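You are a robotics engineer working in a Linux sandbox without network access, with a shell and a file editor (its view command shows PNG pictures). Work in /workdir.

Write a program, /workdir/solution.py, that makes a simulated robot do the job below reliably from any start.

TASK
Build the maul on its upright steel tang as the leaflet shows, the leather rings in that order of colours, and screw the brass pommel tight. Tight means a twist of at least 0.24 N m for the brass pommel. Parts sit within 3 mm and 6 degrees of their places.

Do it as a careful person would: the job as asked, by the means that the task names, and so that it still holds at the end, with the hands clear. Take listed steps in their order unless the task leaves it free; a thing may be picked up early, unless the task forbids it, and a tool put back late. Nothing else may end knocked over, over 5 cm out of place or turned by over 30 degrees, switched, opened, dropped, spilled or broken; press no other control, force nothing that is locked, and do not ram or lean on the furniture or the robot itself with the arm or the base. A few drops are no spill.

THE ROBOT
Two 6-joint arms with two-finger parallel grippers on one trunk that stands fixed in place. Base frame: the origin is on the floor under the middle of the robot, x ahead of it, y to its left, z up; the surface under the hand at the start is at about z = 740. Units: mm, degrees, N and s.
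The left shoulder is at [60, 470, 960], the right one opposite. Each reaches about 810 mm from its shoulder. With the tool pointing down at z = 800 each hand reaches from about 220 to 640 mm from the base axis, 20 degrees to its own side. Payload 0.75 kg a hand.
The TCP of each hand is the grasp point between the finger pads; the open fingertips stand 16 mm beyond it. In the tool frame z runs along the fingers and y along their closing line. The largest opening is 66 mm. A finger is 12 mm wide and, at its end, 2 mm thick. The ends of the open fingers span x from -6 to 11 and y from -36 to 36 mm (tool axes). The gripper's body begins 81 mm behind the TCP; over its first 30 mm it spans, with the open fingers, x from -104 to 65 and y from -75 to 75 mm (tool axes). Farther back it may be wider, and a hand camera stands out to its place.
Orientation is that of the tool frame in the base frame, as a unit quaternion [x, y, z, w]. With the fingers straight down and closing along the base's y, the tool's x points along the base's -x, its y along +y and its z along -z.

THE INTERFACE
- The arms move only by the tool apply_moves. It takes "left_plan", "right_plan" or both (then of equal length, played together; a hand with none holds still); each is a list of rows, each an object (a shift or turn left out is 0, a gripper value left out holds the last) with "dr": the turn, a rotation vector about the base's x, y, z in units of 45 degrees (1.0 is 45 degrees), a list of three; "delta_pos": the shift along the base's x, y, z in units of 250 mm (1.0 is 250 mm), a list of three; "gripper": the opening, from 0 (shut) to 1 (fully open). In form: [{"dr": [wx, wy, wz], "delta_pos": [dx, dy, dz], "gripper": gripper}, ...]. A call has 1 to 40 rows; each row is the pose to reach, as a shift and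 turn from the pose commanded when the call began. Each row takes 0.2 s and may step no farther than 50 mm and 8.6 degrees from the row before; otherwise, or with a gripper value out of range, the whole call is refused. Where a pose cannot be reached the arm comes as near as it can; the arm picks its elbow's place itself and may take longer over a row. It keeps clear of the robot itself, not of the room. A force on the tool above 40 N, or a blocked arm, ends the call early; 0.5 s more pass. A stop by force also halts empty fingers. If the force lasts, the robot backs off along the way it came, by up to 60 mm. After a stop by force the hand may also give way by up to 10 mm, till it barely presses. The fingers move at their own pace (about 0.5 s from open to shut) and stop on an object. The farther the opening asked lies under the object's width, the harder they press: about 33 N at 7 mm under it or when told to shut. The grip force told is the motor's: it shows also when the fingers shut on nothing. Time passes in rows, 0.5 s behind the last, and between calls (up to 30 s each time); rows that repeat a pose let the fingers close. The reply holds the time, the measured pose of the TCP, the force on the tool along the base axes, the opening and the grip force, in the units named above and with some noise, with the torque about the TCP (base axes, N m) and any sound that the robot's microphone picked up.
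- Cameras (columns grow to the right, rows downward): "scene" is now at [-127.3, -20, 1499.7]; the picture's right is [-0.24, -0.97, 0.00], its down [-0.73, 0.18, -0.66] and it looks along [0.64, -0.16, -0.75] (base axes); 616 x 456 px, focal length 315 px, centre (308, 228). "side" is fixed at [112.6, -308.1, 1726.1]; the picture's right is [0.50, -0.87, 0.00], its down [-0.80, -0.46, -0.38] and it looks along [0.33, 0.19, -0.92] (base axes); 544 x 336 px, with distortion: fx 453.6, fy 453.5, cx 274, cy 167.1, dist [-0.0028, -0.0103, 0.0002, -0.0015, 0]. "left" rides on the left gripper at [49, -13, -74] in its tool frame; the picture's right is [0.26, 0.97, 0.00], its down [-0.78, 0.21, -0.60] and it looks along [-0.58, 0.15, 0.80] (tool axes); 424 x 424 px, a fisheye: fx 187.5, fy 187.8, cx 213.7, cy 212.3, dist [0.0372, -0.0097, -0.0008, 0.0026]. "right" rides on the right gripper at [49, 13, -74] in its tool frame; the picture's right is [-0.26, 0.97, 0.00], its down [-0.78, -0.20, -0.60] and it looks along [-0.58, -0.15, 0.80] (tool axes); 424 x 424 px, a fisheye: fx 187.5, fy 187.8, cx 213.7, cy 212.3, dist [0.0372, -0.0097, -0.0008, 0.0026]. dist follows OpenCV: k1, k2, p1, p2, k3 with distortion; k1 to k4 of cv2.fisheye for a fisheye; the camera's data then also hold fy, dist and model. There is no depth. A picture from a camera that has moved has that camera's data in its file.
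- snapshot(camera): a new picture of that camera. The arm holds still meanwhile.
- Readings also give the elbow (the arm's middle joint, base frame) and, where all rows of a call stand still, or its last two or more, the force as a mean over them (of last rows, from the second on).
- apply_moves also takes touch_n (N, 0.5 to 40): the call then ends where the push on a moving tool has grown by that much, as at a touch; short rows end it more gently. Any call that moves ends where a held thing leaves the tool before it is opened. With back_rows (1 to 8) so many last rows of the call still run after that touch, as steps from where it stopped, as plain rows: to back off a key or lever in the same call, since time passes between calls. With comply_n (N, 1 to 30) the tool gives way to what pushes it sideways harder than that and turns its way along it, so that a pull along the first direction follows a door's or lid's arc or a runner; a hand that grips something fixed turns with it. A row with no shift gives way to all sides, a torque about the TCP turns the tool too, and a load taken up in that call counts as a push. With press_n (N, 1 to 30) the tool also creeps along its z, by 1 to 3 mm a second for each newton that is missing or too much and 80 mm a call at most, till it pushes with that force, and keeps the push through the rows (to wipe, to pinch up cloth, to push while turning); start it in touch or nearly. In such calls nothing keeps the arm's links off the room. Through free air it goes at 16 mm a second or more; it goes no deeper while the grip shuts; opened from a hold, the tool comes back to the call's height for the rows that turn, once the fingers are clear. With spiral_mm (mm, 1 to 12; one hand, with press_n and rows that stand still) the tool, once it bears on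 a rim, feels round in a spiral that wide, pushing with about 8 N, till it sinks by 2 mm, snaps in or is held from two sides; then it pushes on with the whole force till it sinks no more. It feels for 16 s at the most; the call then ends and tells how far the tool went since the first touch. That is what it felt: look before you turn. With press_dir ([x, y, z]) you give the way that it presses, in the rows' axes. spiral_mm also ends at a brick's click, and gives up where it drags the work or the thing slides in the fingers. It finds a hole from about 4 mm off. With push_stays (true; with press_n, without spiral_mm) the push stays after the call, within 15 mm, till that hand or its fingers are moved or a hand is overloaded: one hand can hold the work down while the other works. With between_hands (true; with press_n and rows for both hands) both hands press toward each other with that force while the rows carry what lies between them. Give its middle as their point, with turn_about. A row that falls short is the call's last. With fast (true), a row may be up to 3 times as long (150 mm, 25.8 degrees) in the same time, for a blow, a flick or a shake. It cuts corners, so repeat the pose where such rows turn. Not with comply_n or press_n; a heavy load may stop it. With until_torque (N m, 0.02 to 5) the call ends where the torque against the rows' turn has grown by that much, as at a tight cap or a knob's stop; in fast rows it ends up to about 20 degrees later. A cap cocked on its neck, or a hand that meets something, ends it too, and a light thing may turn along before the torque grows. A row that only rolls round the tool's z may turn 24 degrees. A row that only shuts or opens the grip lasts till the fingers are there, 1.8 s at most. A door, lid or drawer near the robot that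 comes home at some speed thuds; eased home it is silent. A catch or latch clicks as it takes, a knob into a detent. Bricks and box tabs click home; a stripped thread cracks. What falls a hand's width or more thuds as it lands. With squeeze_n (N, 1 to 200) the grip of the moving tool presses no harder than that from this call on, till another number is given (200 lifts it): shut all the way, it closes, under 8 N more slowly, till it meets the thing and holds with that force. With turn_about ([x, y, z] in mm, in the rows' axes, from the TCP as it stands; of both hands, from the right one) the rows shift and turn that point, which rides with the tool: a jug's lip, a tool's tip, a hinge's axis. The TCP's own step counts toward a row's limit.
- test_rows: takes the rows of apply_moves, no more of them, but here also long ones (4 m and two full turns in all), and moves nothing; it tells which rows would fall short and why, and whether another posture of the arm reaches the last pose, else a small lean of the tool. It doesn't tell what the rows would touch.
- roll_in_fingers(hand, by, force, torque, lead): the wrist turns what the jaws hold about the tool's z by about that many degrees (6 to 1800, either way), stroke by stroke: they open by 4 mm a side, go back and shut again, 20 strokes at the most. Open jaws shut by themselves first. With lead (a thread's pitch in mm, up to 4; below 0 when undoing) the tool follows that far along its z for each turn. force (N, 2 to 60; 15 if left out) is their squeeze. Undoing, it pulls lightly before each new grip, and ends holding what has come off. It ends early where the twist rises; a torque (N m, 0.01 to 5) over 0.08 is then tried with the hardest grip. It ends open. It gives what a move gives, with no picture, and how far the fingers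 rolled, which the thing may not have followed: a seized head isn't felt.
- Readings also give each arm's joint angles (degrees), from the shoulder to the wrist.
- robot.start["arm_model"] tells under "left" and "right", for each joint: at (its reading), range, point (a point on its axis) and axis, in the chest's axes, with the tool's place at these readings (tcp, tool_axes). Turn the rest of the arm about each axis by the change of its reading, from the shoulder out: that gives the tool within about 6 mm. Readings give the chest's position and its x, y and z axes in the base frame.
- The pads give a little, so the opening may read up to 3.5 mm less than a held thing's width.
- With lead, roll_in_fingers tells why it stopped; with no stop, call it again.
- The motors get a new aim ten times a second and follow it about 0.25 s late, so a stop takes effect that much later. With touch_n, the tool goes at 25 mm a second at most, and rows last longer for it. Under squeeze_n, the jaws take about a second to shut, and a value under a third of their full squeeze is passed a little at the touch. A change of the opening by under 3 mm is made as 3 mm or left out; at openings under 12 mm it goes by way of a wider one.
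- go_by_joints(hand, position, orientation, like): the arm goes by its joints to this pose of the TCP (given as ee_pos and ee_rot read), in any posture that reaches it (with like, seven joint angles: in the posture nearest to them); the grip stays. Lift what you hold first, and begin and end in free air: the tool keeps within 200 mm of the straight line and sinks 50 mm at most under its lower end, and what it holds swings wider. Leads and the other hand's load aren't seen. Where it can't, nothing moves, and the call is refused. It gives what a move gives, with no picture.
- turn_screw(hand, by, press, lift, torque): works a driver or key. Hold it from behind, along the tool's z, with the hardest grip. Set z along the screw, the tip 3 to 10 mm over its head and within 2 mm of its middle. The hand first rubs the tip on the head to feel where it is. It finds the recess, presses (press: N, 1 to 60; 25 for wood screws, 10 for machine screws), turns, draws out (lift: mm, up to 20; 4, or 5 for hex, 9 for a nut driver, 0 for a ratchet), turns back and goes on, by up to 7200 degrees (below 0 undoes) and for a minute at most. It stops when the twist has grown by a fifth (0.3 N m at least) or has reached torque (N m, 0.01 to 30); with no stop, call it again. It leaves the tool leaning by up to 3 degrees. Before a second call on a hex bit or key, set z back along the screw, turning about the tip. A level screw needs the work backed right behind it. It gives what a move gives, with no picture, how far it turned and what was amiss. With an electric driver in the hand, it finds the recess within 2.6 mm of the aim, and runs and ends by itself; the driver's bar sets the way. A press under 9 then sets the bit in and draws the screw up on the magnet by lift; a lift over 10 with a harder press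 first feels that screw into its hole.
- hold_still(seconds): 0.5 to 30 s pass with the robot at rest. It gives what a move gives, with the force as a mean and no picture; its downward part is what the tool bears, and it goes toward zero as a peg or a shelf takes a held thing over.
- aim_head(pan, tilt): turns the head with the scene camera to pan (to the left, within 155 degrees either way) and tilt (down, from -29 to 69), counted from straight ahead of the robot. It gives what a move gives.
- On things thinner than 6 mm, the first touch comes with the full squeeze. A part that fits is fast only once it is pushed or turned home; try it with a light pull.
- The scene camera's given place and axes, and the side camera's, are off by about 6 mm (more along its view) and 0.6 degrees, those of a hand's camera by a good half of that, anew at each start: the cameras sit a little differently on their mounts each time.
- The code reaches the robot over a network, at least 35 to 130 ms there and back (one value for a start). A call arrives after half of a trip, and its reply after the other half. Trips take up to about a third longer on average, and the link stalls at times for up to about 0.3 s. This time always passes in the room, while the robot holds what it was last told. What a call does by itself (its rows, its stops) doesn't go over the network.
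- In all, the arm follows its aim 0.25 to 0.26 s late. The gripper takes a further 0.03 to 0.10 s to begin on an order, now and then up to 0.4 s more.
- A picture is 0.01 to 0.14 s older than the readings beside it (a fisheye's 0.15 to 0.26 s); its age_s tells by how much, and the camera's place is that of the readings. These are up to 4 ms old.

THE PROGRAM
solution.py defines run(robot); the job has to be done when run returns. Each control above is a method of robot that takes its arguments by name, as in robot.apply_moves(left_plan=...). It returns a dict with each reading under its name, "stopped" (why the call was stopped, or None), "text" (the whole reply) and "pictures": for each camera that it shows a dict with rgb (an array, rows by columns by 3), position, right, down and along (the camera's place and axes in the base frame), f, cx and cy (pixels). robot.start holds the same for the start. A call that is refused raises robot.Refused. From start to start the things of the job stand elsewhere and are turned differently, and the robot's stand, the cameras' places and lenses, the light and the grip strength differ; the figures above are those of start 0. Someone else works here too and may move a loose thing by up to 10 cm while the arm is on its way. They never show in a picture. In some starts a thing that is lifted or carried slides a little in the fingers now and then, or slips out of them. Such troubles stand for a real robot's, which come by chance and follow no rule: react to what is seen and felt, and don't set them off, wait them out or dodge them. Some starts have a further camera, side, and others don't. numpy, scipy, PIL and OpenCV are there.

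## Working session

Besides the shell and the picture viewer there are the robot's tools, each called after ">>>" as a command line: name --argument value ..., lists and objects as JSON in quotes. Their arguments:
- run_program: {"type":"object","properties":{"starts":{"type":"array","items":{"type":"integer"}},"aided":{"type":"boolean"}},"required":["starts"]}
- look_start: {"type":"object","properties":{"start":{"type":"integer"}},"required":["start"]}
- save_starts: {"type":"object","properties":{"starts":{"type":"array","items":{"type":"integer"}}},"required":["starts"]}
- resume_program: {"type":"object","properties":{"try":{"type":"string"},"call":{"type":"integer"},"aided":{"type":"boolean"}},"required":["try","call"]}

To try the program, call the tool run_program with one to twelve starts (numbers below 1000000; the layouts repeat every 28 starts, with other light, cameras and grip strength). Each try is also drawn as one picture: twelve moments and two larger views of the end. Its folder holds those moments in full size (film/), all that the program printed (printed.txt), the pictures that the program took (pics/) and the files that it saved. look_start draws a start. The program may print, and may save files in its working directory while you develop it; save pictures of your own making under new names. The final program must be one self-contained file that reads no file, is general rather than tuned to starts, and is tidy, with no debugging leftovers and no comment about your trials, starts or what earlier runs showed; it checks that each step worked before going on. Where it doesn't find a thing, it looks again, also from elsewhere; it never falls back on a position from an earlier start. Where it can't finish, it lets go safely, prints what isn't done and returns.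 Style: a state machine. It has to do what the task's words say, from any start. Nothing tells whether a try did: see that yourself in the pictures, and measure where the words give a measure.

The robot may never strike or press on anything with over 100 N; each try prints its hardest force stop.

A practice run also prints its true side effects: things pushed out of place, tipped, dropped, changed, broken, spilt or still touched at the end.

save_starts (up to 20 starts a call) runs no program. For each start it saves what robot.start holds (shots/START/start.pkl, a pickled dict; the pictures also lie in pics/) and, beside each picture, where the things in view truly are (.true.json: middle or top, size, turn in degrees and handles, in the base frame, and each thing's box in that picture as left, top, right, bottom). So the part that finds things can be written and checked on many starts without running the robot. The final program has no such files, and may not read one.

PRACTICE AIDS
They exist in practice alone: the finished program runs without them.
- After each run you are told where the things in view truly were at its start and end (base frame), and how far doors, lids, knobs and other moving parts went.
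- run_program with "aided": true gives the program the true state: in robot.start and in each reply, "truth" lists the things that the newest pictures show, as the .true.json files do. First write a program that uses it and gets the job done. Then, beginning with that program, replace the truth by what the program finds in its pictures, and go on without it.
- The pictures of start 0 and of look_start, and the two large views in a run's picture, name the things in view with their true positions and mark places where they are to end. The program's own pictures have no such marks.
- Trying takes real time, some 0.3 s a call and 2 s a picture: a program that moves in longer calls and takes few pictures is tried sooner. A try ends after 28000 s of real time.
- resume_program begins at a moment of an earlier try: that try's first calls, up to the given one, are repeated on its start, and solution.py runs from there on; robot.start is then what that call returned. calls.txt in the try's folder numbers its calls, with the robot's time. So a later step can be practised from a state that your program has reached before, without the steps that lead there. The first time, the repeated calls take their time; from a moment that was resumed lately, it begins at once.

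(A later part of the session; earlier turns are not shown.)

```bash
cd /workdir; cat src/e_bench.py
```

```text
# ---------------------------------------------------------------- the workplace

class Bench:
    """What is known of the workplace, and both arms in it."""

    def __init__(self, robot):
        self.robot = robot
        self.arms = [Arm(robot, side) for side in ("left", "right")]
        self.card = None
        self.loose, self.stack = [], []
        self.random = np.random.default_rng(0)

    @property
    def fixed(self):
        return [TANG, BLOCK] + self.stack

    @property
    def seat(self):
        """The height on which the next part comes to rest."""
        return SEAT_Z + sum(part.kind.height for part in self.stack)

    def other(self, arm):
        return self.arms[arm is self.arms[0]]

    def clearance(self, balls, things):
        """How far each ball stays from the table, the board, the leaflet and some things."""
        centres, radii = balls
        z = centres[..., 2:]
        mat = np.concatenate([np.maximum(centres[..., :2] - MAT_HIGH, MAT_LOW - centres[..., :2]), z - MAT_Z], -1)
        distances = [z[..., 0] - TABLE_Z, card_distance(self.card, centres) - 3, box_distance(mat),
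                     box_distance(np.abs(centres) - [BLOCK_HALF, BLOCK_HALF, BLOCK_Z])]
        return np.min(distances + [thing.distance(centres) for thing in things], 0) - radii

    def route(self, arm, goal, margin=25.0):
        """A clear path of the joints to the goal, through up to two postures on the way."""
        other = self.other(arm)
        others, sizes = other.balls(other.q)

        def survey(q):
            centres, radii = arm.balls(q)
            apart = (length(centres[..., None, :] - others) - sizes).min(-1) - radii - 15
            return centres, np.minimum(apart, self.clearance((centres, radii), self.fixed + self.loose))

        ends, gaps = survey(np.array([arm.q, goal]))
        least_room = min(joint_room(arm.q), joint_room(goal), 0) - 1
        share = (1 - np.cos(np.linspace(0, np.pi, 29)[1:, None])) / 2
        for stops, spread in ((0, 0), (1, 8), (2, 8), (1, 20), (2, 20), (2, 20), (2, 35), (2, 35)):
            count = 40 if stops else 1
            postures = [np.tile(arm.q, (count, 1))]
            for k in range(stops):
                along = self.random.uniform(k / stops, (k + 1) / stops, (count, 1))
                aside = self.random.normal(size=(count, 6)) * [1, 1, 1, 0.5, 1, 0] - [0, 1.2, 0.3, 0, 0, 0]
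                postures.append(np.clip(arm.q + (goal - arm.q) * along + spread * aside, JOINT_LOW, JOINT_HIGH))
            postures.append(np.tile(goal, (count, 1)))
            paths = np.concatenate([a[:, None] + (b - a)[:, None] * share
                                    for a, b in zip(postures, postures[1:])], 1)
            centres, clearance = survey(paths)
            needed = np.min([gap - 2 + 0.2 * length(centres - end) for end, gap in zip(ends, gaps)], 0)
            clear = np.all(clearance > np.minimum(needed, margin), (1, 2)) & (joint_room(paths).min(1) > least_room)
            if clear.any():
                effort = length(np.diff(centres[:, :, 0], axis=1)).sum(1)
                return paths[np.argmin(np.where(clear, effort, np.inf))]
        raise Trouble("there is no clear way for the %s arm" % arm.side)

    def park(self, arm):
        if np.abs(arm.q - arm.rest).max() > 5:
            arm.follow(self.route(arm, arm.rest))

    def travel(self, arm, pose):
        """Parks the other arm and takes this one round all obstacles to a pose."""
        self.park(self.other(arm))
        arm.correction = np.zeros(6)
        arm.follow(self.route(arm, arm.joints(pose)))

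    def snapshot(self, camera):
        return View(self.robot.snapshot(camera=camera)["pictures"][camera])

    def look(self, arm):
        """A registered picture from the hand, which also corrects where the hand is believed to be."""
        view = self.snapshot(arm.side)
        view.pose = arm.mount
        for hull in finger_points(FINGER_HULL, arm.opening):
            view.hide(hull, 3 if arm.mount_known else 14)
        hand = arm.model.pose(arm.q)
        twist, information = register(view, hand, arm.mount, arm.model.doubt(arm.q))
        hand = twisted(hand, twist)
        if information.any() and not arm.held:
            arm.model.learn(arm.q, hand, information)
        arm.correction = twist_to(hand, arm.model.pose(arm.q))
        return view

    def review(self, views):
        held = [arm.load for arm in self.arms if arm.held]
        self.loose = review(views, self.loose, self.fixed + held, self.card)

    def look_at_load(self, arm):
        """Looks how the held part sits in the fingers, in case it has slid."""
        view = self.look(arm)
        seen = fit_held(view, arm.gripped.moved(arm.pose), arm.pose[:3, 1])
        if seen:
            arm.held = seen.moved(inverse(arm.pose))
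        return view


# ---------------------------------------------------------------- planning

HOVER, TANG_HOVER, STEADY_ELBOW = 45.0, 22.0, 38.0
BODY_MIDDLE, BODY_HALF = np.array([-19.5, 0, -131]), np.array([84.5, 75, 50])


@dataclass
class Grasp:
    """A way to take a part; from a direct one it can go on the tang without being laid down."""
    arm: Arm
    part: Part
    pose: np.ndarray
    direct: bool
    merit: float


@dataclass
class Strokes:
    """A way to turn the pommel: how the arm holds it, and the yaws at which a stroke begins and ends."""
    arm: Arm
    held: Part
    first: float
    last: float

    @property
    def middle(self):
        return (self.first + self.last) / 2


def opening_for(kind):
    return min(2 * kind.radius + 14, FULL_OPENING)


def in_hand(kind, tilt):
    """A part in the tool's frame, gripped with the fingers leaning by tilt against its axis."""
    axis = attitude(0, tilt)[2]
    crossing, above_middle = ([3, 0, 2], 19) if kind is HEAD else ([3.5, 0, 12], 8.5 - kind.height / 2)
    return Part(kind, crossing - above_middle * axis, axis)


def upright(held, places, yaws):
    """Poses of the tool that hold a part upright with its middle at given places."""
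    ahead = unit(np.cross(Y, held.axis))
    matrix = about(Z, yaws) @ np.array([ahead, np.cross(held.axis, ahead), held.axis])
    return pose_of(matrix, places - rotate(matrix, held.centre))


def raised(pose, height):
    """A pose lifted along the pads, so that the fingers slide past what is between them."""
    closing = pose[..., :3, 1]
    return shifted(pose, height * unit(Z - closing * closing[..., 2:]))


def ease(bench, arm, poses, kind, things):
    """How well the arm takes each series of poses with its fingers open round a part; below 0, not at all."""
    q = arm.joints(poses)
    merit = np.minimum(joint_room(q).min(-1), 15)
    merit[np.abs(np.diff(q, axis=-2)).max((-1, -2)) > 40] = -1
    reached = merit > 0
    if reached.any():
        gaps = bench.clearance(arm.balls(q[reached], opening_for(kind)), things).min(-2)
        fingers, body = gaps[:, :FINGERS].min(-1) + 2, gaps[:, FINGERS:].min(-1) - 5
        merit[reached] = np.where((fingers > 0) & (body > 0),
                                  merit[reached] + 2 * np.minimum(fingers, 6) + 0.5 * np.minimum(body, 12), -1)
    return merit


def plan_threading(bench, arm, held):
    """The yaw at which the arm best slides a held part down the tang and its merit, or None."""
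    lowest = bench.seat + held.kind.height / 2
    shank = held.centre + np.outer(np.linspace(0, TANG_TOP - lowest, 30), held.axis)
    if box_distance(np.abs(shank - BODY_MIDDLE) - BODY_HALF).min() < TANG_RADIUS + 2:
        return None
    aside = np.arange(-80, 81, 8)
    places = np.outer(np.linspace(lowest, TANG_TOP + TANG_HOVER + held.kind.height / 2, 4), Z)
    merits = ease(bench, arm, upright(held, places, arm.bearing + aside[:, None]), held.kind, bench.loose)
    best = np.argmax(np.where(merits > 0, merits - 0.02 * np.abs(aside), -9))
    return (arm.bearing + aside[best], merits[best]) if merits[best] > 0 else None


def plan_grasp(bench, arm, part, near=None):
    """The arm's best grasp of a part, or None; grasps turned like the pose near are preferred."""
    kind, grasps = part.kind, []
    others = bench.fixed + [other for other in bench.loose if other is not part]
    for axis in [part.axis] if kind is POMMEL else [axis for axis in (part.axis, -part.axis) if axis[2] > -0.5]:
        frame = pose_of(about(unit(np.cross(Z, axis)), angle_between(Z, axis)), part.centre)
        for tilt in range(10, 75, 5):
            held = in_hand(kind, tilt)
            poses = frame @ upright(held, np.zeros(3), np.arange(-180, 180, 6))
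            poses = poses[np.abs(poses[:, 2, 1]) < 0.35]
            merits = ease(bench, arm, np.stack([raised(poses, h) for h in (0, 20, HOVER)], 1), kind, others)
            poses, merits = poses[merits > 0], merits[merits > 0]
            if len(poses):
                threading = plan_threading(bench, arm, held)
                merits += (threading[1] if threading else -5) - 0.25 * abs(tilt - 35) - 25 * np.abs(poses[:, 2, 1])
                merits -= 0.02 * np.abs(arm.joints(poses)[:, [3, 5]]).sum(1)
                if near is not None:
                    merits -= 0.5 * length(twist_to(poses, near)[:, :3])
                grasps.append(Grasp(arm, part, poses[merits.argmax()], bool(threading), merits.max()))
    return max(grasps, key=lambda grasp: grasp.merit, default=None)


def plan_laying(bench, arm):
    """The pose in which the arm lets go of its part on a free spot, from which it can go on the tang."""
    held, kind = arm.held, arm.held.kind
    builder = min(bench.arms, key=lambda one: length(one.base[:2]))
    spots = grid(range(-160, 100, 20), range(-340, 341, 20), [MAT_Z + kind.height / 2])
    gaps = bench.clearance((spots + 10 * Z, kind.radius), []) + kind.radius
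    free = np.min([part.distance(spots) for part in bench.loose + [BLOCK]], 0) - kind.radius
    costs = (np.abs(length((spots - builder.base)[:, :2]) - 500) + 0.3 * length(spots - arm.load.centre)
             - 3 * np.minimum(free, 45))
    spots = spots[np.argsort(costs)][((free > 20) & (gaps > 10) & on_mat(spots, kind.radius + 12))[np.argsort(costs)]]
    for lean in (0, 12, -12, 24, -24):
        tipped = Part(kind, held.centre, about(Y, lean) @ held.axis)
        rise = kind.radius * np.sin(np.radians(abs(lean))) * Z
        poses = upright(tipped, (spots + rise)[:, None], np.arange(-180, 180, 15))
        merits = ease(bench, arm, np.stack([raised(poses, h) for h in (0, HOVER)], -3), kind,
                      bench.fixed + bench.loose)
        for k in np.flatnonzero(merits.max(1) > 18)[:12]:
            grasp = plan_grasp(bench, builder, Part(kind, spots[k], Z))
            if grasp and grasp.direct:
                return poses[k, merits[k].argmax()]
    raise Trouble("there is no spot to lay the %s on" % kind.name)


def plan_strokes(bench, place):
    """The way in which the pommel can be turned farthest in one go."""
    plans = []
    for arm in bench.arms:
        yaws = arm.bearing + np.arange(-120, 121, 3)
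        for tilt in range(0, 70, 5):
            held = in_hand(POMMEL, tilt)
            poses = upright(held, place + np.outer([-7, 3], Z), yaws[:, None])
            bent = arm.joints(poses)[..., 2].min(-1) > STEADY_ELBOW
            fine = np.r_[False, bent & (ease(bench, arm, poses, POMMEL, []) > 17), False]
            runs = np.flatnonzero(fine[1:] != fine[:-1]).reshape(-1, 2)
            plans += [Strokes(arm, held, yaws[end - 1], yaws[first]) for first, end in runs if end - first > 12]
    if not plans:
        raise Trouble("no arm can turn the pommel")
    return max(plans, key=lambda plan: plan.first - plan.last)


def plan_vantages(bench, point, tilts):
    """Up to three arms with poses in which their cameras show a point large, each from another side."""
    options, chosen = [], []
    for arm in bench.arms:
        matrices = attitude(*grid(range(-180, 180, 15), tilts).T)
        poses = pose_of(matrices, point - 75 * matrices[..., 2])
        q = arm.joints(poses)
        gaps = bench.clearance(arm.balls(q), bench.fixed + bench.loose).min(-1)
        options += [(np.abs(q[k] - arm.q).max(), arm, poses[k])
                    for k in np.flatnonzero((joint_room(q) > 5) & (gaps > 15))]
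    for _, arm, pose in sorted(options, key=lambda option: option[0]):
        if all(angle_between(pose[:3, 1], other[:3, 1]) > 40 for _, other in chosen):
            chosen.append((arm, pose))
    return chosen[:3]
```

```bash
cd /workdir; cat src/f_job.py
```

```text
# ---------------------------------------------------------------- the job

# Places of the left hand's TCP for looking, with yaw and tilt; the right hand's are mirrored.
LOOKOUTS = [(-160, 200, 1030, -20, 5), (-120, 120, 1060, -50, 15), (-100, 260, 980, -60, 10),
            (-200, 260, 920, 0, 10), (-200, 120, 930, -35, 40), (-120, 80, 1020, -30, 50),
            (10, 130, 1010, -25, 55)]
MORE_LOOKOUTS = [(-150, 20, 950, -50, 25), (20, 180, 930, -30, 25), (30, 340, 920, -10, 20),
                 (-120, 440, 930, 0, 0), (90, 480, 950, 0, 20)]
HEAD_AIMS = [(0, 45), (-15, 50), (15, 50), (0, 35), (0, 60)]
# Where a part is tried on the tang's tip, ahead of and beside where the pictures put it.
PROBES = [(0, 0), (0, 0), (-2.5, 0), (2.5, 0), (0, 2.5), (0, -2.5), (-5, 0), (5, 0), (-3, -3), (3, 3)]
# The thread's pitch, how far the pommel drops over the tang's tip, and its place when it is home.
PITCH, POMMEL_SINK, POMMEL_HOME = 1.25, 5.7, 951.0
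# Twists on the pommel, beyond the drag of the arm's own joints: it begins to bind, and it is tight.
BINDING, TIGHT = 0.14, 0.27
SHORT_STROKE, LAST_STRETCH = 12.0, 0.85
MOST_MISHAPS, MOST_GRASPS = 16, 60


class Job:
    """The state machine: each state is a method that returns the next one."""

    def __init__(self, robot):
        self.robot, self.bench = robot, Bench(robot)
        self.scene, self.views, self.steps = None, [], []
        self.arm, self.grasp, self.lost_at = None, None, np.zeros(3)
        self.strokes, self.drags, self.twists = None, [], []
        self.mishaps, self.grasps, self.tight = 0, 0, False

    @property
    def wanted(self):
        return self.steps[len(self.bench.stack)]

    def run(self):
        state = self.make_room
        while state:
            try:
                state = state()
            except (Trouble, self.robot.Refused) as trouble:
                print("%s: %s" % (state.__name__, trouble))
                self.mishaps += 1
                if state == self.finish:
                    break
                state = self.recover if self.mishaps < MOST_MISHAPS else self.finish
        left = [kind.name for kind in self.steps[len(self.bench.stack):]] if self.steps else ["all parts"]
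        if self.tight:
            print("Done: the maul is built and its pommel is tight.")
        else:
            print("Not done: %s." % ("putting on " + ", ".join(left) if left else "tightening the pommel"))

    # ---- getting to know the workplace

    def make_room(self):
        for arm in self.bench.arms:
            arm.glide(shifted(arm.pose, max(1080 - arm.pose[2, 3], 5) * Z), 30, free=False)
            arm.follow(np.linspace(arm.q, arm.rest, 20), free=False)
            arm.jump(arm.rest)
        return self.locate

    def locate(self):
        """Finds the board and the leaflet with the head's camera."""
        for pan, tilt in HEAD_AIMS:
            self.robot.aim_head(pan=pan, tilt=tilt)
            view = self.bench.snapshot("scene")
            board = find_board(view)
            if board is None:
                continue
            register(view, inverse(board) @ view.pose, np.eye(4), np.diag([1.0, 1, 1, 400, 400, 400]))
            self.bench.card = find_card(view)
            if self.bench.card is not None:
                self.scene = view
                for arm in self.bench.arms:
                    arm.model.shoulder = inverse(board) @ arm.model.shoulder
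                return self.calibrate
        raise Trouble("the board and the leaflet do not show")

    def look_from(self, arm, lookout):
        """A picture from a lookout, drawn in toward the shoulder as far as need be; None if out of reach."""
        x, y, z, yaw, tilt = lookout
        side = -arm.mirror[0]
        pose = pose_of(attitude(side * yaw, tilt), [x, side * y, z])
        for inward in np.arange(0, 150, 10):
            nearer = shifted(pose, inward * unit((arm.base - pose[:3, 3]) * [1, 1, 0]))
            q = arm.joints(nearer)
            if q[2] > 35 and joint_room(q) > 0 and self.bench.clearance(arm.balls(q), [TANG]).min() > 30:
                return self.visit(arm, nearer)
        return None

    def visit(self, arm, pose):
        self.arm = arm
        self.bench.travel(arm, pose)
        return self.bench.look(arm)

    def calibrate(self):
        """Learns where each hand and its camera truly are, and sees the parts on the way."""
        for arm in self.bench.arms:
            views = []
            for lookout in LOOKOUTS:
                views += filter(None, [self.look_from(arm, lookout)])
                if len(views) >= 3 and not arm.mount_known:
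                    arm.place_camera(views)
            self.views += views
        self.bench.review(self.views)
        return self.read_leaflet

    def read_leaflet(self):
        further = [(arm, (x, y, 990, yaw, 65)) for x, y, yaw in ((60, 140, -10), (40, 90, -40))
                   for arm in self.bench.arms]
        while True:
            rings = [read_ring([self.scene] + self.views, self.bench.card, step) for step in RING_STEPS]
            if all(rings):
                self.steps = [HEAD, COLLAR, *rings, POMMEL]
                print("The leaflet's rings:", ", ".join(ring.colour for ring in rings))
                return self.choose
            if not further:
                raise Trouble("the leaflet cannot be read")
            self.views += filter(None, [self.look_from(*further.pop(0))])

    def sweep(self):
        """Pictures of the table: from near where a part was last lost, from all over, then of likely spots."""
        bench, views = self.bench, []
        for arm in sorted(bench.arms, key=lambda one: length(one.base - self.lost_at)):
            lost_at = self.lost_at[:2] * [1, -arm.mirror[0]]
            for lookout in sorted(LOOKOUTS[:5] + MORE_LOOKOUTS, key=lambda place: length(place[:2] - lost_at)):
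                views += filter(None, [self.look_from(arm, lookout)])
                yield views[-2:]
        spots = (spot_head if self.wanted is HEAD else spot_small_parts)(views, bench.fixed + bench.loose)
        for _, spot, _ in sorted((found for found in spots if found[2] is self.wanted),
                                 key=lambda found: -found[0])[:3]:
            for arm, pose in plan_vantages(bench, spot + (MAT_Z + self.wanted.height) * Z, (10, 30, 50)):
                views.append(self.visit(arm, pose))
                yield views[-2:]

    def search(self):
        """Looks over the table until the wanted part shows."""
        bench, known = self.bench, list(self.bench.loose)
        for views in self.sweep():
            bench.review(views)
            if any(part.kind is self.wanted and not part.among(known) for part in bench.loose):
                return self.choose
        if any(part.kind is self.wanted for part in bench.loose):
            return self.choose
        raise Trouble("the %s is nowhere to be seen" % self.wanted.name)

    # ---- putting a part on

    def choose(self):
        bench = self.bench
        if len(bench.stack) == len(self.steps):
            return self.reach_pommel
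        parts = [part for part in bench.loose if part.kind is self.wanted]
        grasps = list(filter(None, (plan_grasp(bench, arm, part) for part in parts for arm in bench.arms)))
        self.grasps += 1
        if self.grasps > MOST_GRASPS:
            return self.finish
        if not grasps:
            bench.loose = [part for part in bench.loose if part not in parts]
            return self.search
        self.grasp = max(grasps, key=lambda grasp: grasp.merit + 60 * min(grasp.part.support, 0.75))
        self.arm = self.grasp.arm
        return self.approach

    def approach(self):
        """Goes over the chosen part and plans the grasp anew from what shows there."""
        bench, arm, grasp = self.bench, self.arm, self.grasp
        arm.grip(opening_for(self.wanted))
        for _ in range(3):
            bench.travel(arm, raised(grasp.pose, HOVER))
            bench.review([bench.look(arm)])
            self.lost_at = grasp.part.centre
            part = grasp.part.among(bench.loose, 25)
            grasp = part and plan_grasp(bench, arm, part, arm.pose)
            if not grasp:
                return self.choose
            change = twist_to(raised(grasp.pose, HOVER), arm.pose)
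            if length(change[:3]) < 12 and length(change[3:]) < 12:
                self.grasp = grasp
                return self.pick
        raise Trouble("the %s does not keep its place" % self.wanted.name)

    def pick(self):
        bench, arm, grasp, kind = self.bench, self.arm, self.grasp, self.wanted
        arm.glide(raised(grasp.pose, 14))
        view = bench.look(arm)
        part = fit_part([view], grasp.part, np.diag(np.square([0.1, 0.1, 0.1, 1.5, 1.5, 0.2])), (4, 2, 1.5))
        bench.loose.remove(grasp.part)
        if part.support < 0.25:
            raise Trouble("the %s is not where it was" % kind.name)
        pose = shifted(grasp.pose, part.centre - grasp.part.centre)
        arm.glide(raised(pose, 5), 6)
        arm.settle(pose, 1.2, 0.8, 4)
        arm.grip(0)
        held = part.moved(inverse(arm.pose))
        upward = 1 if held.axis @ in_hand(kind, 40).axis > 0 or kind is POMMEL else -1
        arm.gripped = arm.held = Part(kind, held.centre * [1, 0, 1], upward * unit(held.axis * [1, 0, 1]))
        arm.check_hold()
        arm.glide(raised(pose, HOVER))
        return self.thread if grasp.direct else self.lay_down

    def lay_down(self):
        """Lays the held part flat on the mat, where it can be taken so as to go on the tang."""
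        bench, arm, kind = self.bench, self.arm, self.arm.held.kind
        bench.look_at_load(arm)
        pose = plan_laying(bench, arm)
        bench.travel(arm, raised(pose, HOVER))
        bench.review([bench.look_at_load(arm)])
        part = arm.held.moved(pose)
        if any(other.distance(part.centre) < kind.radius + 8 for other in bench.loose):
            raise Trouble("the spot for the %s is taken" % kind.name)
        pose = shifted(pose, (MAT_Z - part.surface()[:, 2].min()) * Z)
        arm.glide(shifted(pose, 6 * Z))
        arm.glide(shifted(pose, -1 * Z), 4, free=False)
        bench.loose.append(Part(kind, arm.load.centre * [1, 1, 0] + (MAT_Z + kind.height / 2) * Z, Z))
        arm.release(opening_for(kind))
        arm.glide(raised(pose, HOVER), free=False)
        bench.review([bench.look(arm)])
        return self.choose

    def over_tang(self, bottom, yaw, offset=(0, 0)):
        held = self.arm.held
        return upright(held, about(Z, yaw) @ np.r_[offset, bottom + held.kind.height / 2], yaw)

    def thread(self):
        """Brings the held part over the tang and tries until the tip is in its hole."""
        bench, arm, kind = self.bench, self.arm, self.wanted
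        plan = plan_threading(bench, arm, arm.held)
        if plan:
            bench.travel(arm, self.over_tang(TANG_TOP + TANG_HOVER, plan[0]))
        enough = POMMEL_SINK / 2 if kind is POMMEL else 5
        for probe in PROBES:
            for height in (14, 9):
                if plan:
                    arm.glide(self.over_tang(TANG_TOP + height, plan[0], probe))
                    bench.look_at_load(arm)
                    plan = plan_threading(bench, arm, arm.held) and plan
            if not plan:
                return self.lay_down
            arm.settle(self.over_tang(TANG_TOP + 4, plan[0], probe), 0.7, 2.0, 5)
            for sink in (4, 9, 14):
                arm.glide(self.over_tang(TANG_TOP - sink, plan[0], probe), 3, free=False)
                depth = TANG_TOP - arm.load.bottom
                if sink > 4 and depth > enough:
                    return self.lower
                if sink > 4 and depth < 2:
                    break
        arm.glide(self.over_tang(TANG_TOP + TANG_HOVER, plan[0]))
        print("The %s does not go on the tang from this grasp." % kind.name)
        self.mishaps += 1
        return self.lay_down

    def lower(self):
        """Guides the part down the tang to its seat and lets go."""
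        arm, kind, seat = self.arm, self.wanted, self.bench.seat
        if kind is not POMMEL:
            yaw = yaw_of(arm.pose)
            if arm.load.bottom > seat + 20:
                arm.glide(self.over_tang(seat + 12, yaw), 10, free=False)
            for sink in (1, 6, 12):
                if arm.load.bottom > seat + 1.5:
                    arm.glide(self.over_tang(seat - sink, yaw), 4, free=False)
        arm.release(opening_for(kind) + 2)
        arm.withdraw()
        return self.inspect

    def inspect(self):
        """Makes sure that the part sits on the stack."""
        bench, kind = self.bench, self.wanted
        bottom = TANG_TOP - POMMEL_SINK if kind is POMMEL else bench.seat
        part = Part(kind, (bottom + kind.height / 2) * Z, Z)
        for view in chain([bench.look(self.arm)], self.side_views(part)):
            seen = fit_stacked(view, part)
            if seen.support > 0.4 and length(seen.centre - part.centre) < 4:
                bench.stack.append(part)
                return self.choose
        print("The %s is not on the tang." % kind.name)
        self.mishaps += 1
        return self.search

    def side_views(self, part):
        for arm, pose in plan_vantages(self.bench, part.centre, (45, 55)):
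            yield self.visit(arm, pose)

    # ---- screwing the pommel

    @property
    def pommel(self):
        """The pommel on the tang; its height is reckoned from how far it has been turned."""
        return self.bench.stack[-1]

    def round_pommel(self, yaws, lower=0.0):
        return upright(self.strokes.held, (max(self.pommel.centre[2], POMMEL_HOME) - lower) * Z, yaws)

    def swing(self, yaw, lower=0.0, **options):
        """Takes the hand round the tang to a yaw."""
        start = yaw_of(self.arm.pose, self.strokes.middle)
        yaws = np.linspace(start, yaw, int(abs(yaw - start) / 3) + 2)[1:]
        return self.arm.follow(self.arm.joints(self.round_pommel(yaws, lower)), **options)

    def seize(self):
        """Grips the pommel where a stroke begins."""
        arm, first = self.arm, self.strokes.first
        self.swing(first, step=44)
        arm.settle(self.round_pommel(first), 1.2, 1.2, 3)
        arm.grip(0)
        if abs(arm.opening - 2 * POMMEL.radius) > 5:
            raise Trouble("the fingers do not close on the pommel")

    def stroke(self, angle, **options):
        """Turns the gripped pommel clockwise, pressing lightly; False if a stop ended that."""
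        start = yaw_of(self.arm.pose, self.strokes.middle)
        whole = self.swing(start - angle, 1.5, free=False, **options)
        self.pommel.centre -= PITCH * (start - yaw_of(self.arm.pose, self.strokes.middle)) / 360 * Z
        return whole

    def reach_pommel(self):
        """Puts the open fingers round the pommel and looks from both ends of a stroke."""
        bench = self.bench
        self.strokes = plan_strokes(bench, self.pommel.centre)
        arm, pose = self.strokes.arm, self.round_pommel(self.strokes.middle)
        arm.grip(opening_for(POMMEL))
        self.visit(arm, shifted(pose, -50 * pose[:3, 2]))
        arm.glide(pose)
        for yaw in (self.strokes.last, self.strokes.first):
            self.swing(yaw, step=44)
            bench.look(arm)
        return self.run_down

    def run_down(self):
        """One long stroke, while the pommel is well above its seat."""
        to_go = 360 * (self.pommel.centre[2] - POMMEL_HOME - LAST_STRETCH) / PITCH
        if to_go < 3 * SHORT_STROKE:
            return self.tighten
        self.seize()
        whole = self.stroke(min(to_go, self.strokes.first - self.strokes.last), step=36, until_torque=TIGHT)
        if whole:
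            self.drags.append(self.arm.torque[2])
        self.arm.grip(opening_for(POMMEL))
        return self.run_down if whole else self.tighten

    def tighten(self):
        """Up to three short strokes in one grip; the greatest twist is noted.

        That brings the pads onto the pommel's flats; slipping farther would lever the tang out of its socket.
        """
        self.seize()
        twist = 0.0
        for _ in range(3):
            if twist < TIGHT:
                self.stroke(SHORT_STROKE, step=16)
                twist = max(twist, self.arm.torque[2] - np.median(self.drags or [0.1]))
        self.twists.append(twist)
        self.arm.grip(opening_for(POMMEL))
        if self.firm or self.grips_over(BINDING) > 12 or self.pommel.centre[2] < POMMEL_HOME - 2.5:
            self.arm.withdraw()
            return self.check_pommel
        return self.tighten if twist > BINDING else self.run_down

    def grips_over(self, twist):
        return sum(felt >= twist for felt in self.twists)

    @property
    def firm(self):
        return self.grips_over(TIGHT) >= 3

    def check_pommel(self):
        """Makes sure that the pommel is down on the rings."""
        for view in self.side_views(self.pommel):
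            seen = fit_stacked(view, Part(POMMEL, (POMMEL_HOME + 2) * Z, Z))
            if seen.support > 0.35 and seen.centre[2] > POMMEL_HOME + 2.5:
                self.pommel.centre, self.twists = (seen.centre[2] - 1) * Z, []
                raise Trouble("the pommel is still above its seat")
            if seen.support > 0.35:
                self.tight = self.firm
                break
        return self.finish

    # ---- trouble and the end

    def recover(self):
        """Gets the hand clear after a step has failed, and picks the job up again."""
        arm = self.arm
        if not self.scene:
            return self.locate
        if not self.steps:
            return self.read_leaflet if self.views else self.calibrate
        if arm is None:
            return self.choose
        if arm.held:
            load = arm.load
            at_tang = length(load.centre[:2]) < 15
            if arm.holds():
                if at_tang and load.bottom < TANG_TOP - 5:
                    return self.lower
                arm.glide(shifted(arm.pose, 20 * Z), free=False)
                return self.lay_down
            self.lost_at = load.centre
            arm.release(opening_for(load.kind))
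            arm.withdraw()
            return self.inspect if at_tang else self.search
        arm.grip(max(arm.opening, opening_for(POMMEL)))
        arm.withdraw()
        self.bench.review([self.bench.look(arm)])
        return self.choose

    def finish(self):
        """Sets down anything that is still held and parks both arms."""
        arm = self.arm
        if arm and arm.held:
            if arm.holds() and arm.load.bottom > MAT_Z + 5:
                arm.glide(shifted(arm.pose, (MAT_Z - arm.load.bottom) * Z), free=False, touch_n=12)
            arm.release(FULL_OPENING)
            arm.withdraw()
        if self.scene:
            for arm in self.bench.arms:
                self.bench.park(arm)
        return None


def run(robot):
    Job(robot).run()
```

```bash
cd /workdir; cat src/c_view.py; cat src/dev.py; cat build.sh
```

```text
# ---------------------------------------------------------------- pictures

GAMMA = 2.2
FINGERTIP = np.array([[-7.1, 0, -11], [-2.35, 0, 16], [8.7, -0.9, 16], [14.3, 14.5, -14.2]])
FINGER_HULL = np.vstack([FINGERTIP, [[-16, 0, -62], [19, 30, -42], [19, 55, -45], [19, 55, -70],
                                     [15, 0, -70]]])


class View:
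    """A picture with its camera's pose and lens."""

    def __init__(self, picture):
        self.rgb = picture["rgb"].astype(np.float32)
        left, _, right = np.linalg.svd(np.array([picture[k] for k in ("right", "down", "along")]).T)
        self.pose = pose_of(left @ right, picture["position"])
        self.focal = np.array([picture["f"], picture.get("fy", picture["f"])])
        self.middle = np.array([picture["cx"], picture["cy"]])
        self.fisheye = picture["dist"] if picture.get("model") == "fisheye" else None
        self.free = np.zeros(self.rgb.shape[:2], np.float32)
        self.free[2:-2, 2:-2] = 1
        if self.fisheye is not None:
            rows, columns = np.indices(self.free.shape)
            self.free[np.hypot(columns - self.middle[0], rows - self.middle[1]) > 205] = 0
        green = self.rgb[::3, ::3][is_green(self.rgb[::3, ::3])]
        self.mat_colour = np.median(green, 0) if len(green) > 20 else np.array([68.0, 100, 82])

    @property
    def eye(self):
        return self.pose[:3, 3]

    def stretch(self, angle):
        return 1 + sum(k * angle ** (2 * n + 2) for n, k in enumerate(self.fisheye))

    def project(self, points, pose=None):
        pose = self.pose if pose is None else pose
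        local = (points - pose[..., None, :3, 3]) @ pose[..., :3, :3]
        if self.fisheye is None:
            return self.middle + self.focal * local[..., :2] / np.maximum(local[..., 2:], 1e-3)
        angle = np.arctan2(length(local[..., :2]), local[..., 2])[..., None]
        return self.middle + self.focal * unit(local[..., :2]) * angle * self.stretch(angle)

    def rays(self, pixels):
        flat = (pixels - self.middle) / self.focal
        radius = length(flat)[..., None]
        angle = np.arctan(radius)
        for _ in range(0 if self.fisheye is None else 6):
            angle = radius / self.stretch(angle)
        return np.concatenate([unit(flat) * np.sin(angle), np.cos(angle)], -1) @ self.pose[:3, :3].T

    def on_level(self, pixels, z):
        rays = self.rays(pixels)
        return self.eye + rays * (z - self.eye[2]) / np.minimum(rays[..., 2:], -1e-3)

    def sample(self, pixels, image=None):
        image = self.rgb if image is None else image
        count = pixels.size // 2
        table = np.zeros((count + 512 - count % 512, 2), np.float32)
        table[:count] = pixels.reshape(-1, 2)
        values = cv2.remap(image, table.reshape(-1, 512, 2), None, cv2.INTER_LINEAR)
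        return values.reshape((-1,) + image.shape[2:])[:count].reshape(pixels.shape[:-1] + image.shape[2:])

    def scale(self, point):
        """Pixels to a millimetre at a point."""
        return self.focal[0] / length(point - self.eye)

    def hide(self, points, border=3, mask=None):
        """Marks the picture of the hull of some points as not to be used."""
        mask = self.free if mask is None else mask
        ends = grid(range(len(points)), range(len(points)), (0, 0.25, 0.5))
        first, second = points[ends[:, 0].astype(int)], points[ends[:, 1].astype(int)]
        points = first + (second - first) * ends[:, 2:]
        points = points[angle_between(points - self.eye, self.pose[:3, 2]) < 80]
        if len(points):
            hull = cv2.convexHull(np.clip(self.project(points), -999, 1999).astype(np.int32))
            cv2.fillConvexPoly(mask, hull, 0)
            cv2.polylines(mask, [hull], True, 0, 2 * border)

    def across(self, outline, reach):
        """Pixels every half pixel on lines that cross an outline from the inside out."""
        pixels = self.project(outline.points)
        along = unit(self.project(outline.points + 0.5 * outline.along) - pixels)
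        normal = along[:, ::-1] * [1, -1]
        normal *= np.sign(np.sum((pixels - self.project(outline.inside)) * normal, 1))[:, None]
        return pixels[:, None] + np.arange(-reach, reach + 0.01, 0.5)[:, None] * normal[:, None], normal


@dataclass
class Outline:
    """Points on a thing's edge, the edge's direction there, and points on its inner side."""
    points: np.ndarray
    along: np.ndarray
    inside: np.ndarray

    @staticmethod
    def line(start, end, inward, spacing, margin=0.0):
        count = max(2, int(length(end - start) / spacing))
        share = margin + (1 - 2 * margin) * (np.arange(count) + 0.5) / count
        points = start + np.outer(share, end - start)
        return Outline(points, np.tile(unit(end - start), (count, 1)), points + inward)

    @staticmethod
    def joined(outlines):
        return Outline(*(np.concatenate([getattr(o, name) for o in outlines])
                         for name in ("points", "along", "inside")))


def greenness(rgb):
    return (rgb[..., 1] - rgb[..., 0]) / (rgb[..., 1] + rgb[..., 0] + 20)


def is_green(rgb):
    return (greenness(rgb) > 0.09) & (rgb[..., 1] > 0.95 * rgb[..., 2])


def profiles(view, outline, reach):
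    """Colours across an outline, with their pixels and whether those are free to be used."""
    pixels, normal = view.across(outline, reach)
    sideways = normal[:, None, ::-1] * [1, -1]
    colours = sum(view.sample(pixels + k * sideways) for k in (-1, 0, 1)) / 3
    return pixels, normal, colours, view.sample(pixels, view.free) > 0.99


def step_place(pixels, normal, colours, first, width, grey_weight):
    """Where in a window of each profile the colour is half way between its two ends."""
    rows = np.arange(len(first))
    window = colours[rows[:, None], first[:, None] + np.arange(width)] ** GAMMA
    inner, outer = window[:, :2].mean(1), window[:, -2:].mean(1)
    change = outer - inner
    probe = change - (1 - grey_weight) * change.mean(1, keepdims=True)
    share = rotate(window - inner[:, None], probe) / np.maximum(np.sum(change * probe, 1), 1e-6)[:, None]
    return pixels[rows, first] + normal * 0.5 * (np.sum(1 - np.clip(share, 0, 1), 1) - 0.5)[:, None]


def mat_edges(view, reach):
    """Points of the board's outline, the pixels at which the green ends there, and weighted normals."""
    outline = board_outline(view.eye)
    pixels, normal, colours, free = profiles(view, outline, reach + 3)
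    green, level = is_green(colours), greenness(colours)
    likely = green[:, :-12] & ~green[:, 12:] & free[:, :-12] & free[:, 12:]
    strength = np.where(likely, level[:, 4:-8] - level[:, 8:-4], 0)
    found = strength.max(1) > 0.06
    edges = step_place(pixels, normal, colours, strength.argmax(1), 13, 0.2)
    return outline.points[found], edges[found], 0.6 * normal[found]


def board_outline(eye):
    """The mat's rim, and those top edges of the block that show against the mat."""
    lines = []
    for outward in (X, Y, -X, -Y):
        along = np.cross(Z, outward)
        half = np.r_[MAT_HIGH - MAT_LOW, 0] / 2
        middle = np.r_[(MAT_HIGH + MAT_LOW) / 2, MAT_Z] + outward * half
        lines.append(Outline.line(middle - along * half, middle + along * half, -5 * outward, 8))
        if eye @ outward < BLOCK_HALF:
            middle, half = BLOCK_Z * Z + BLOCK_HALF * outward, BLOCK_HALF * along
            lines.append(Outline.line(middle - half, middle + half, 5 * outward, 6))
    return Outline.joined(lines)


def mat_lines(view, reach):
    """Points of the mat's bold grid lines, the pixels at which they show, and their normals there."""
    lines = Outline.joined(
        [Outline.line(np.r_[x, -360, MAT_Z], np.r_[x, 360, MAT_Z], GRID_PITCH * X, 10) for x in GRID_X]
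        + [Outline.line(np.r_[-180, y, MAT_Z], np.r_[110, y, MAT_Z], GRID_PITCH * Y, 10) for y in GRID_Y])
    pixels, normal, colours, free = profiles(view, lines, reach + 3)
    light = np.log(colours.sum(-1) + 10)
    ridge = light[:, 5:-5] - (light[:, :-10] + light[:, 10:]) / 2
    rows, top = np.arange(len(ridge)), ridge[:, 1:-1].argmax(1) + 1
    before, peak, after = (ridge[rows, top + k] for k in (-1, 0, 1))
    offset = (after - before) / np.maximum(4 * peak - 2 * before - 2 * after, 1e-6)
    apart = np.abs(np.sum((view.project(lines.inside) - view.project(lines.points)) * normal, 1))
    found = ((is_green(colours) & free).all(1) & (apart > 2 * reach + 6) & (peak > 0.025) & (np.abs(offset) <= 0.5)
             & (np.abs(light[rows, top] - light[rows, top + 10]) < peak + 0.03))
    return lines.points[found], (pixels[rows, top + 5] + normal * offset[:, None] / 2)[found], normal[found]


def on_mat(points, margin=0.0):
    return np.all((points[..., :2] > MAT_LOW + margin) & (points[..., :2] < MAT_HIGH - margin), -1)


def refine(misfit, x, prior, scale):
    """Robust Gauss-Newton steps on misfits in pixels; prior is the information about x = 0."""
    for _ in range(3):
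        errors, jacobian = slopes(misfit, x)
        weighted = jacobian.T / (1 + (errors / scale) ** 2) / 0.6 ** 2
        information = weighted @ jacobian
        x = x - np.linalg.solve(information + prior, weighted @ errors + prior @ x)
    return x, information, errors


def rough_turn(view, hand, mount):
    """The turn of the hand under which the green of the picture covers the mat best."""
    pixels = grid(range(4, view.free.shape[1], 8), range(4, view.free.shape[0], 8))
    pixels = pixels[view.sample(pixels, view.free) > 0.99]
    green, rays = is_green(view.sample(pixels)), view.rays(pixels) @ view.pose[:3, :3]
    best = np.zeros(3)
    for step, count in ((3.0, 4), (1.0, 2)):
        turns = best + step * grid(*[range(-count, count + 1)] * 3)
        scores = []
        for pose in twisted(hand, np.c_[turns, 0 * turns]) @ mount:
            down = rays @ pose[:3, :3].T
            spots = pose[:3, 3] + down * (MAT_Z - pose[2, 3]) / np.minimum(down[:, 2:], -1e-3)
            scores.append(np.sum((on_mat(spots) & (np.abs(spots[:, :2]).max(1) > BLOCK_HALF)) == green))
        best = turns[np.argmax(np.array(scores) - 0.05 * length(turns) ** 2)]
    return np.r_[best, 0, 0, 0]


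def register(view, hand, mount, doubt):
    """Corrects the pose of a camera's carrier by the board's edges in the picture.

    Returns the twist and the information about it that the picture gave.
    """
    lost = np.trace(doubt[:3, :3]) > 4
    view.pose = hand @ mount
    twist = rough_turn(view, hand, mount) if lost else np.zeros(6)
    for reach in (9, 7, 5, 3, 2, 2) if lost else (6, 3, 2):
        view.pose = twisted(hand, twist) @ mount
        points, pixels, normal = map(np.concatenate, zip(mat_edges(view, reach), mat_lines(view, reach)))
        twist, information, errors = refine(
            lambda x: np.sum((view.project(points, twisted(hand, x) @ mount) - pixels) * normal, -1),
            twist, np.linalg.inv(doubt), reach / 5)
    if len(errors) < 12 or np.median(np.abs(errors)) > 0.5:
        twist, information = np.zeros(6), np.zeros((6, 6))
    view.pose = twisted(hand, twist) @ mount
    return twist, information


def find_board(view):
    """The board's frame in the base frame, from a picture that shows the whole mat."""
    green = cv2.morphologyEx(is_green(cv2.blur(view.rgb, (2, 2))).astype(np.uint8), cv2.MORPH_OPEN,
                             np.ones((3, 3)))
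    count, labels, stats, _ = cv2.connectedComponentsWithStats(green)
    for label in np.argsort(-stats[1:, cv2.CC_STAT_AREA])[:3] + 1:
        spots = view.on_level(np.argwhere(labels == label)[:, ::-1], MAT_Z)[:, :2]
        middle, size, yaw = cv2.minAreaRect(spots.astype(np.float32))
        if np.allclose(sorted(size), MAT_HIGH - MAT_LOW, atol=35):
            matrix = about(Z, (yaw + 90 * (size[0] > size[1]) + 90) % 180 - 90)
            return pose_of(matrix, np.r_[middle, 0] - matrix @ np.r_[(MAT_LOW + MAT_HIGH) / 2, 0])
    return None


def finger_points(points, opening):
    """Points of one finger, given from its pad, on both fingers in the tool's frame."""
    finger = points + opening / 2 * Y
    return finger, finger * [1, -1, 1]


def fit_mount(view, mount, opening):
    """The camera's place on the hand by the dark fingertips in a picture, if they show clearly."""
    outline = Outline.joined([
        Outline.line(tip[k], tip[k + 1], 0.3 * (tip.mean(0) - (tip[k] + tip[k + 1]) / 2), 2, margin)
        for tip in finger_points(FINGERTIP, opening) for k, margin in enumerate((0.1, 0.2, 0.1))])
    shift = np.zeros(3)
    for reach in (16, 10, 5, 3, 2):
        view.pose = shifted(mount, shift)
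        pixels, normal, colours, _ = profiles(view, outline, reach + 2)
        light = np.log(colours.max(-1) + 8)
        strength = light[:, 8:] - light[:, :-8]
        found = strength.max(1) > 0.35
        edges = step_place(pixels, normal, colours, strength.argmax(1), 9, 1.0)[found]
        shift, _, errors = refine(
            lambda x: np.sum((view.project(outline.points[found], shifted(mount, x)) - edges)
                             * normal[found], -1), shift, np.eye(3) / 9, reach / 5)
    if len(errors) < 25 or np.median(np.abs(errors)) > 0.6:
        return None
    return shifted(mount, shift)




# ================= development harness =================
import pickle, time, traceback, sys
np.set_printoptions(precision=1, suppress=True, linewidth=220)
LOG = []; TRACE = []; P = None; CAP = [1500]
def note(tag, **kw): LOG.append(('note', tag, kw))
def say(*a): TRACE.append(' '.join(('%.2f' % x if isinstance(x, (float, np.floating)) else str(x)) for x in a))
class Proxy:
    def __init__(s, robot):
        s._r = robot; s.start = robot.start; s.Refused = robot.Refused; s.truth = robot.start.get('truth'); s.n = 0; s.t = 0; s.last = None
        s.tang = s.truth and np.array([t['centre'] for t in s.truth if t['name'] == 'maul tang'][0]) * [1, 1, 0]
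    def __getattr__(s, name):
        def call(**kw):
            if s.t > CAP[0]: raise SystemError('time cap')
            r = getattr(s._r, name)(**kw); s.n += 1
            if r.get('truth'): s.truth = r['truth']
            small = {k: v for k, v in r.items() if k != 'pictures'}
            small['pictures'] = {c: {k: (cv2.imencode('.png', v)[1] if k == 'rgb' else v) for k, v in p.items()} for c, p in (r.get('pictures') or {}).items()}
            LOG.append((name, kw, small))
            if name != 'snapshot':
                s.t = r.get('time', s.t); s.last = r
                extra = [l for l in r['text'].split('\n') if l and not l.startswith(('left', 'right', 'time', 'chest', 'head'))]
                if extra or r.get('stopped'): say('   >> call', s.n, name, r.get('stopped'), extra)
            return r
        return call
def true_near(part):
    if not P.truth: return None
    L = [t for t in P.truth if part.kind.name.split()[-1] in t['name']]
    if not L: return None
    t = min(L, key=lambda t: length(np.array(t['centre']) - P.tang - part.centre)); return np.array(t['centre']) - P.tang, t['tilt'], t['yaw']
def desc(p):
    t = true_near(p)
    return '%s %s %.0f s%.2f' % (p.kind.name, p.centre, angle_between(p.axis, Z), p.support) + (' err %s tilt %s' % (p.centre - t[0], t[1]) if t else '')
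def spy(cls, name, after):
    f = getattr(cls, name)
    def g(*a, **k):
        r = f(*a, **k); after(r, *a, **k); return r
    g.__name__ = name
    setattr(cls, name, g)
ME = sys.modules[__name__] if __name__ in sys.modules else None
def spy_fn(name, after):
    f = globals()[name]
    def g(*a, **k):
        r = f(*a, **k); after(r, *a, **k); return r
    globals()[name] = g
INFO = [None]
spy_fn('register', lambda r, *a: INFO.__setitem__(0, r[1]))
spy_fn('fit_held', lambda r, v, p, c: (say('   held', r and desc(r), 'change', r and r.centre - p.centre), note('held', part=(p.kind.name, p.centre, p.axis), closing=c)))
spy_fn('fit_stacked', lambda r, v, p: (say('   stacked', desc(r)), note('stacked', part=(p.kind.name, p.centre, p.axis))))
def wrench(a): return '%s %s' % (np.array(P.last[a.side + '_force']), P.last[a.side + '_wrist_torque'])
def pommel_truth(): return [(np.array(t['centre']) - P.tang, t['tilt'], t['yaw']) for t in P.truth or [] if 'pommel' in t['name']]
def _follow(r, s, path, step=30, free=True, **k):
    goal = twisted(s.model.pose(path[-1]), s.correction)
    note('follow', side=s.side, goal=path[-1], aim=s.aim.copy(), q=s.q.copy(), held=s.held and s.held.kind.name, free=free)
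    if not free and not s.held and s.opening < 40: say('     stroke', r, 'yaw', int(yaw_of(s.pose)), 'off', twist_to(s.pose, goal), wrench(s), 'w', s.opening, pommel_truth())
    if not free and s.held: say('     c', s.load.centre - s.held.kind.height / 2 * Z, 'off', twist_to(s.pose, goal)[3:], np.array(P.last[s.side + '_force']))
spy(Arm, 'follow', _follow)
spy(Arm, 'place_camera', lambda r, s, v: say('   mount', s.side, s.mount_known, s.mount[:3, 3]))
spy(Bench, 'look', lambda v, s, arm: (note('look', side=arm.side, q=arm.q.copy(), pose=v.pose.copy(), mount=arm.mount.copy(), info=INFO[0], corr=arm.correction.copy(), opening=arm.opening, held=arm.held and arm.held.kind.name), INFO[0].any() or say('   unregistered', P.n)))
def _review(r, views, parts, fixed, card):
    for p in r:
        if not p.among(parts): say('   +', desc(p))
    for p in parts:
        if not p.among(r): say('   -', desc(p))
spy_fn('review', _review)
def _state(name):
    f = getattr(Job, name)
    def g(s):
        say('%s [call %d, %.0f s]' % (name, P.n, P.t), *((s.arm.side, desc(s.grasp.part), 'direct' if s.grasp.direct else 'relay', 'merit', s.grasp.merit, 'yaw', int(yaw_of(s.grasp.pose)), 'tilt', int(angle_between(s.grasp.pose[:3, 2], -Z))) if name in ('approach', 'pick') else ()))
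        note('state', name=name)
        try: r = f(s)
        except Exception as e: say('   !!', repr(e)); raise
        if name == 'locate': note('scene', pose=s.scene.pose, card=s.bench.card)
        if name == 'tighten': say('   twists', np.round(s.twists[-1:], 2).tolist(), 'z', s.pommel.centre[2])
        if name == 'pick': say('   width', s.arm.opening, 'held', s.arm.held.centre)
        return r
    g.__name__ = name; setattr(Job, name, g)
for _n in 'make_room locate calibrate read_leaflet search choose approach pick lay_down thread lower inspect reach_pommel run_down tighten check_pommel recover finish'.split(): _state(_n)
_run = run
def run(robot):
    global P
    P = Proxy(robot); t = time.process_time(); del LOG[:], TRACE[:]
    try: _run(P)
    except SystemError: print('time cap')
    except Exception: print(traceback.format_exc()[-900:])
    finally:
        print('calls', P.n, 'time %.0f cpu %.0f' % (P.t, time.process_time() - t))
        pickle.dump((robot.start, LOG), open('log.pkl', 'wb')); open('trace.txt', 'w').write('\n'.join(TRACE) + '\n')
#!/bin/sh
# usage: build.sh [dev files...]
cd /workdir/src
cat [a-w]_*.py > /workdir/lib.py
cat /workdir/lib.py "$@" > /workdir/solution.py
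python3 -m py_compile /workdir/solution.py
```

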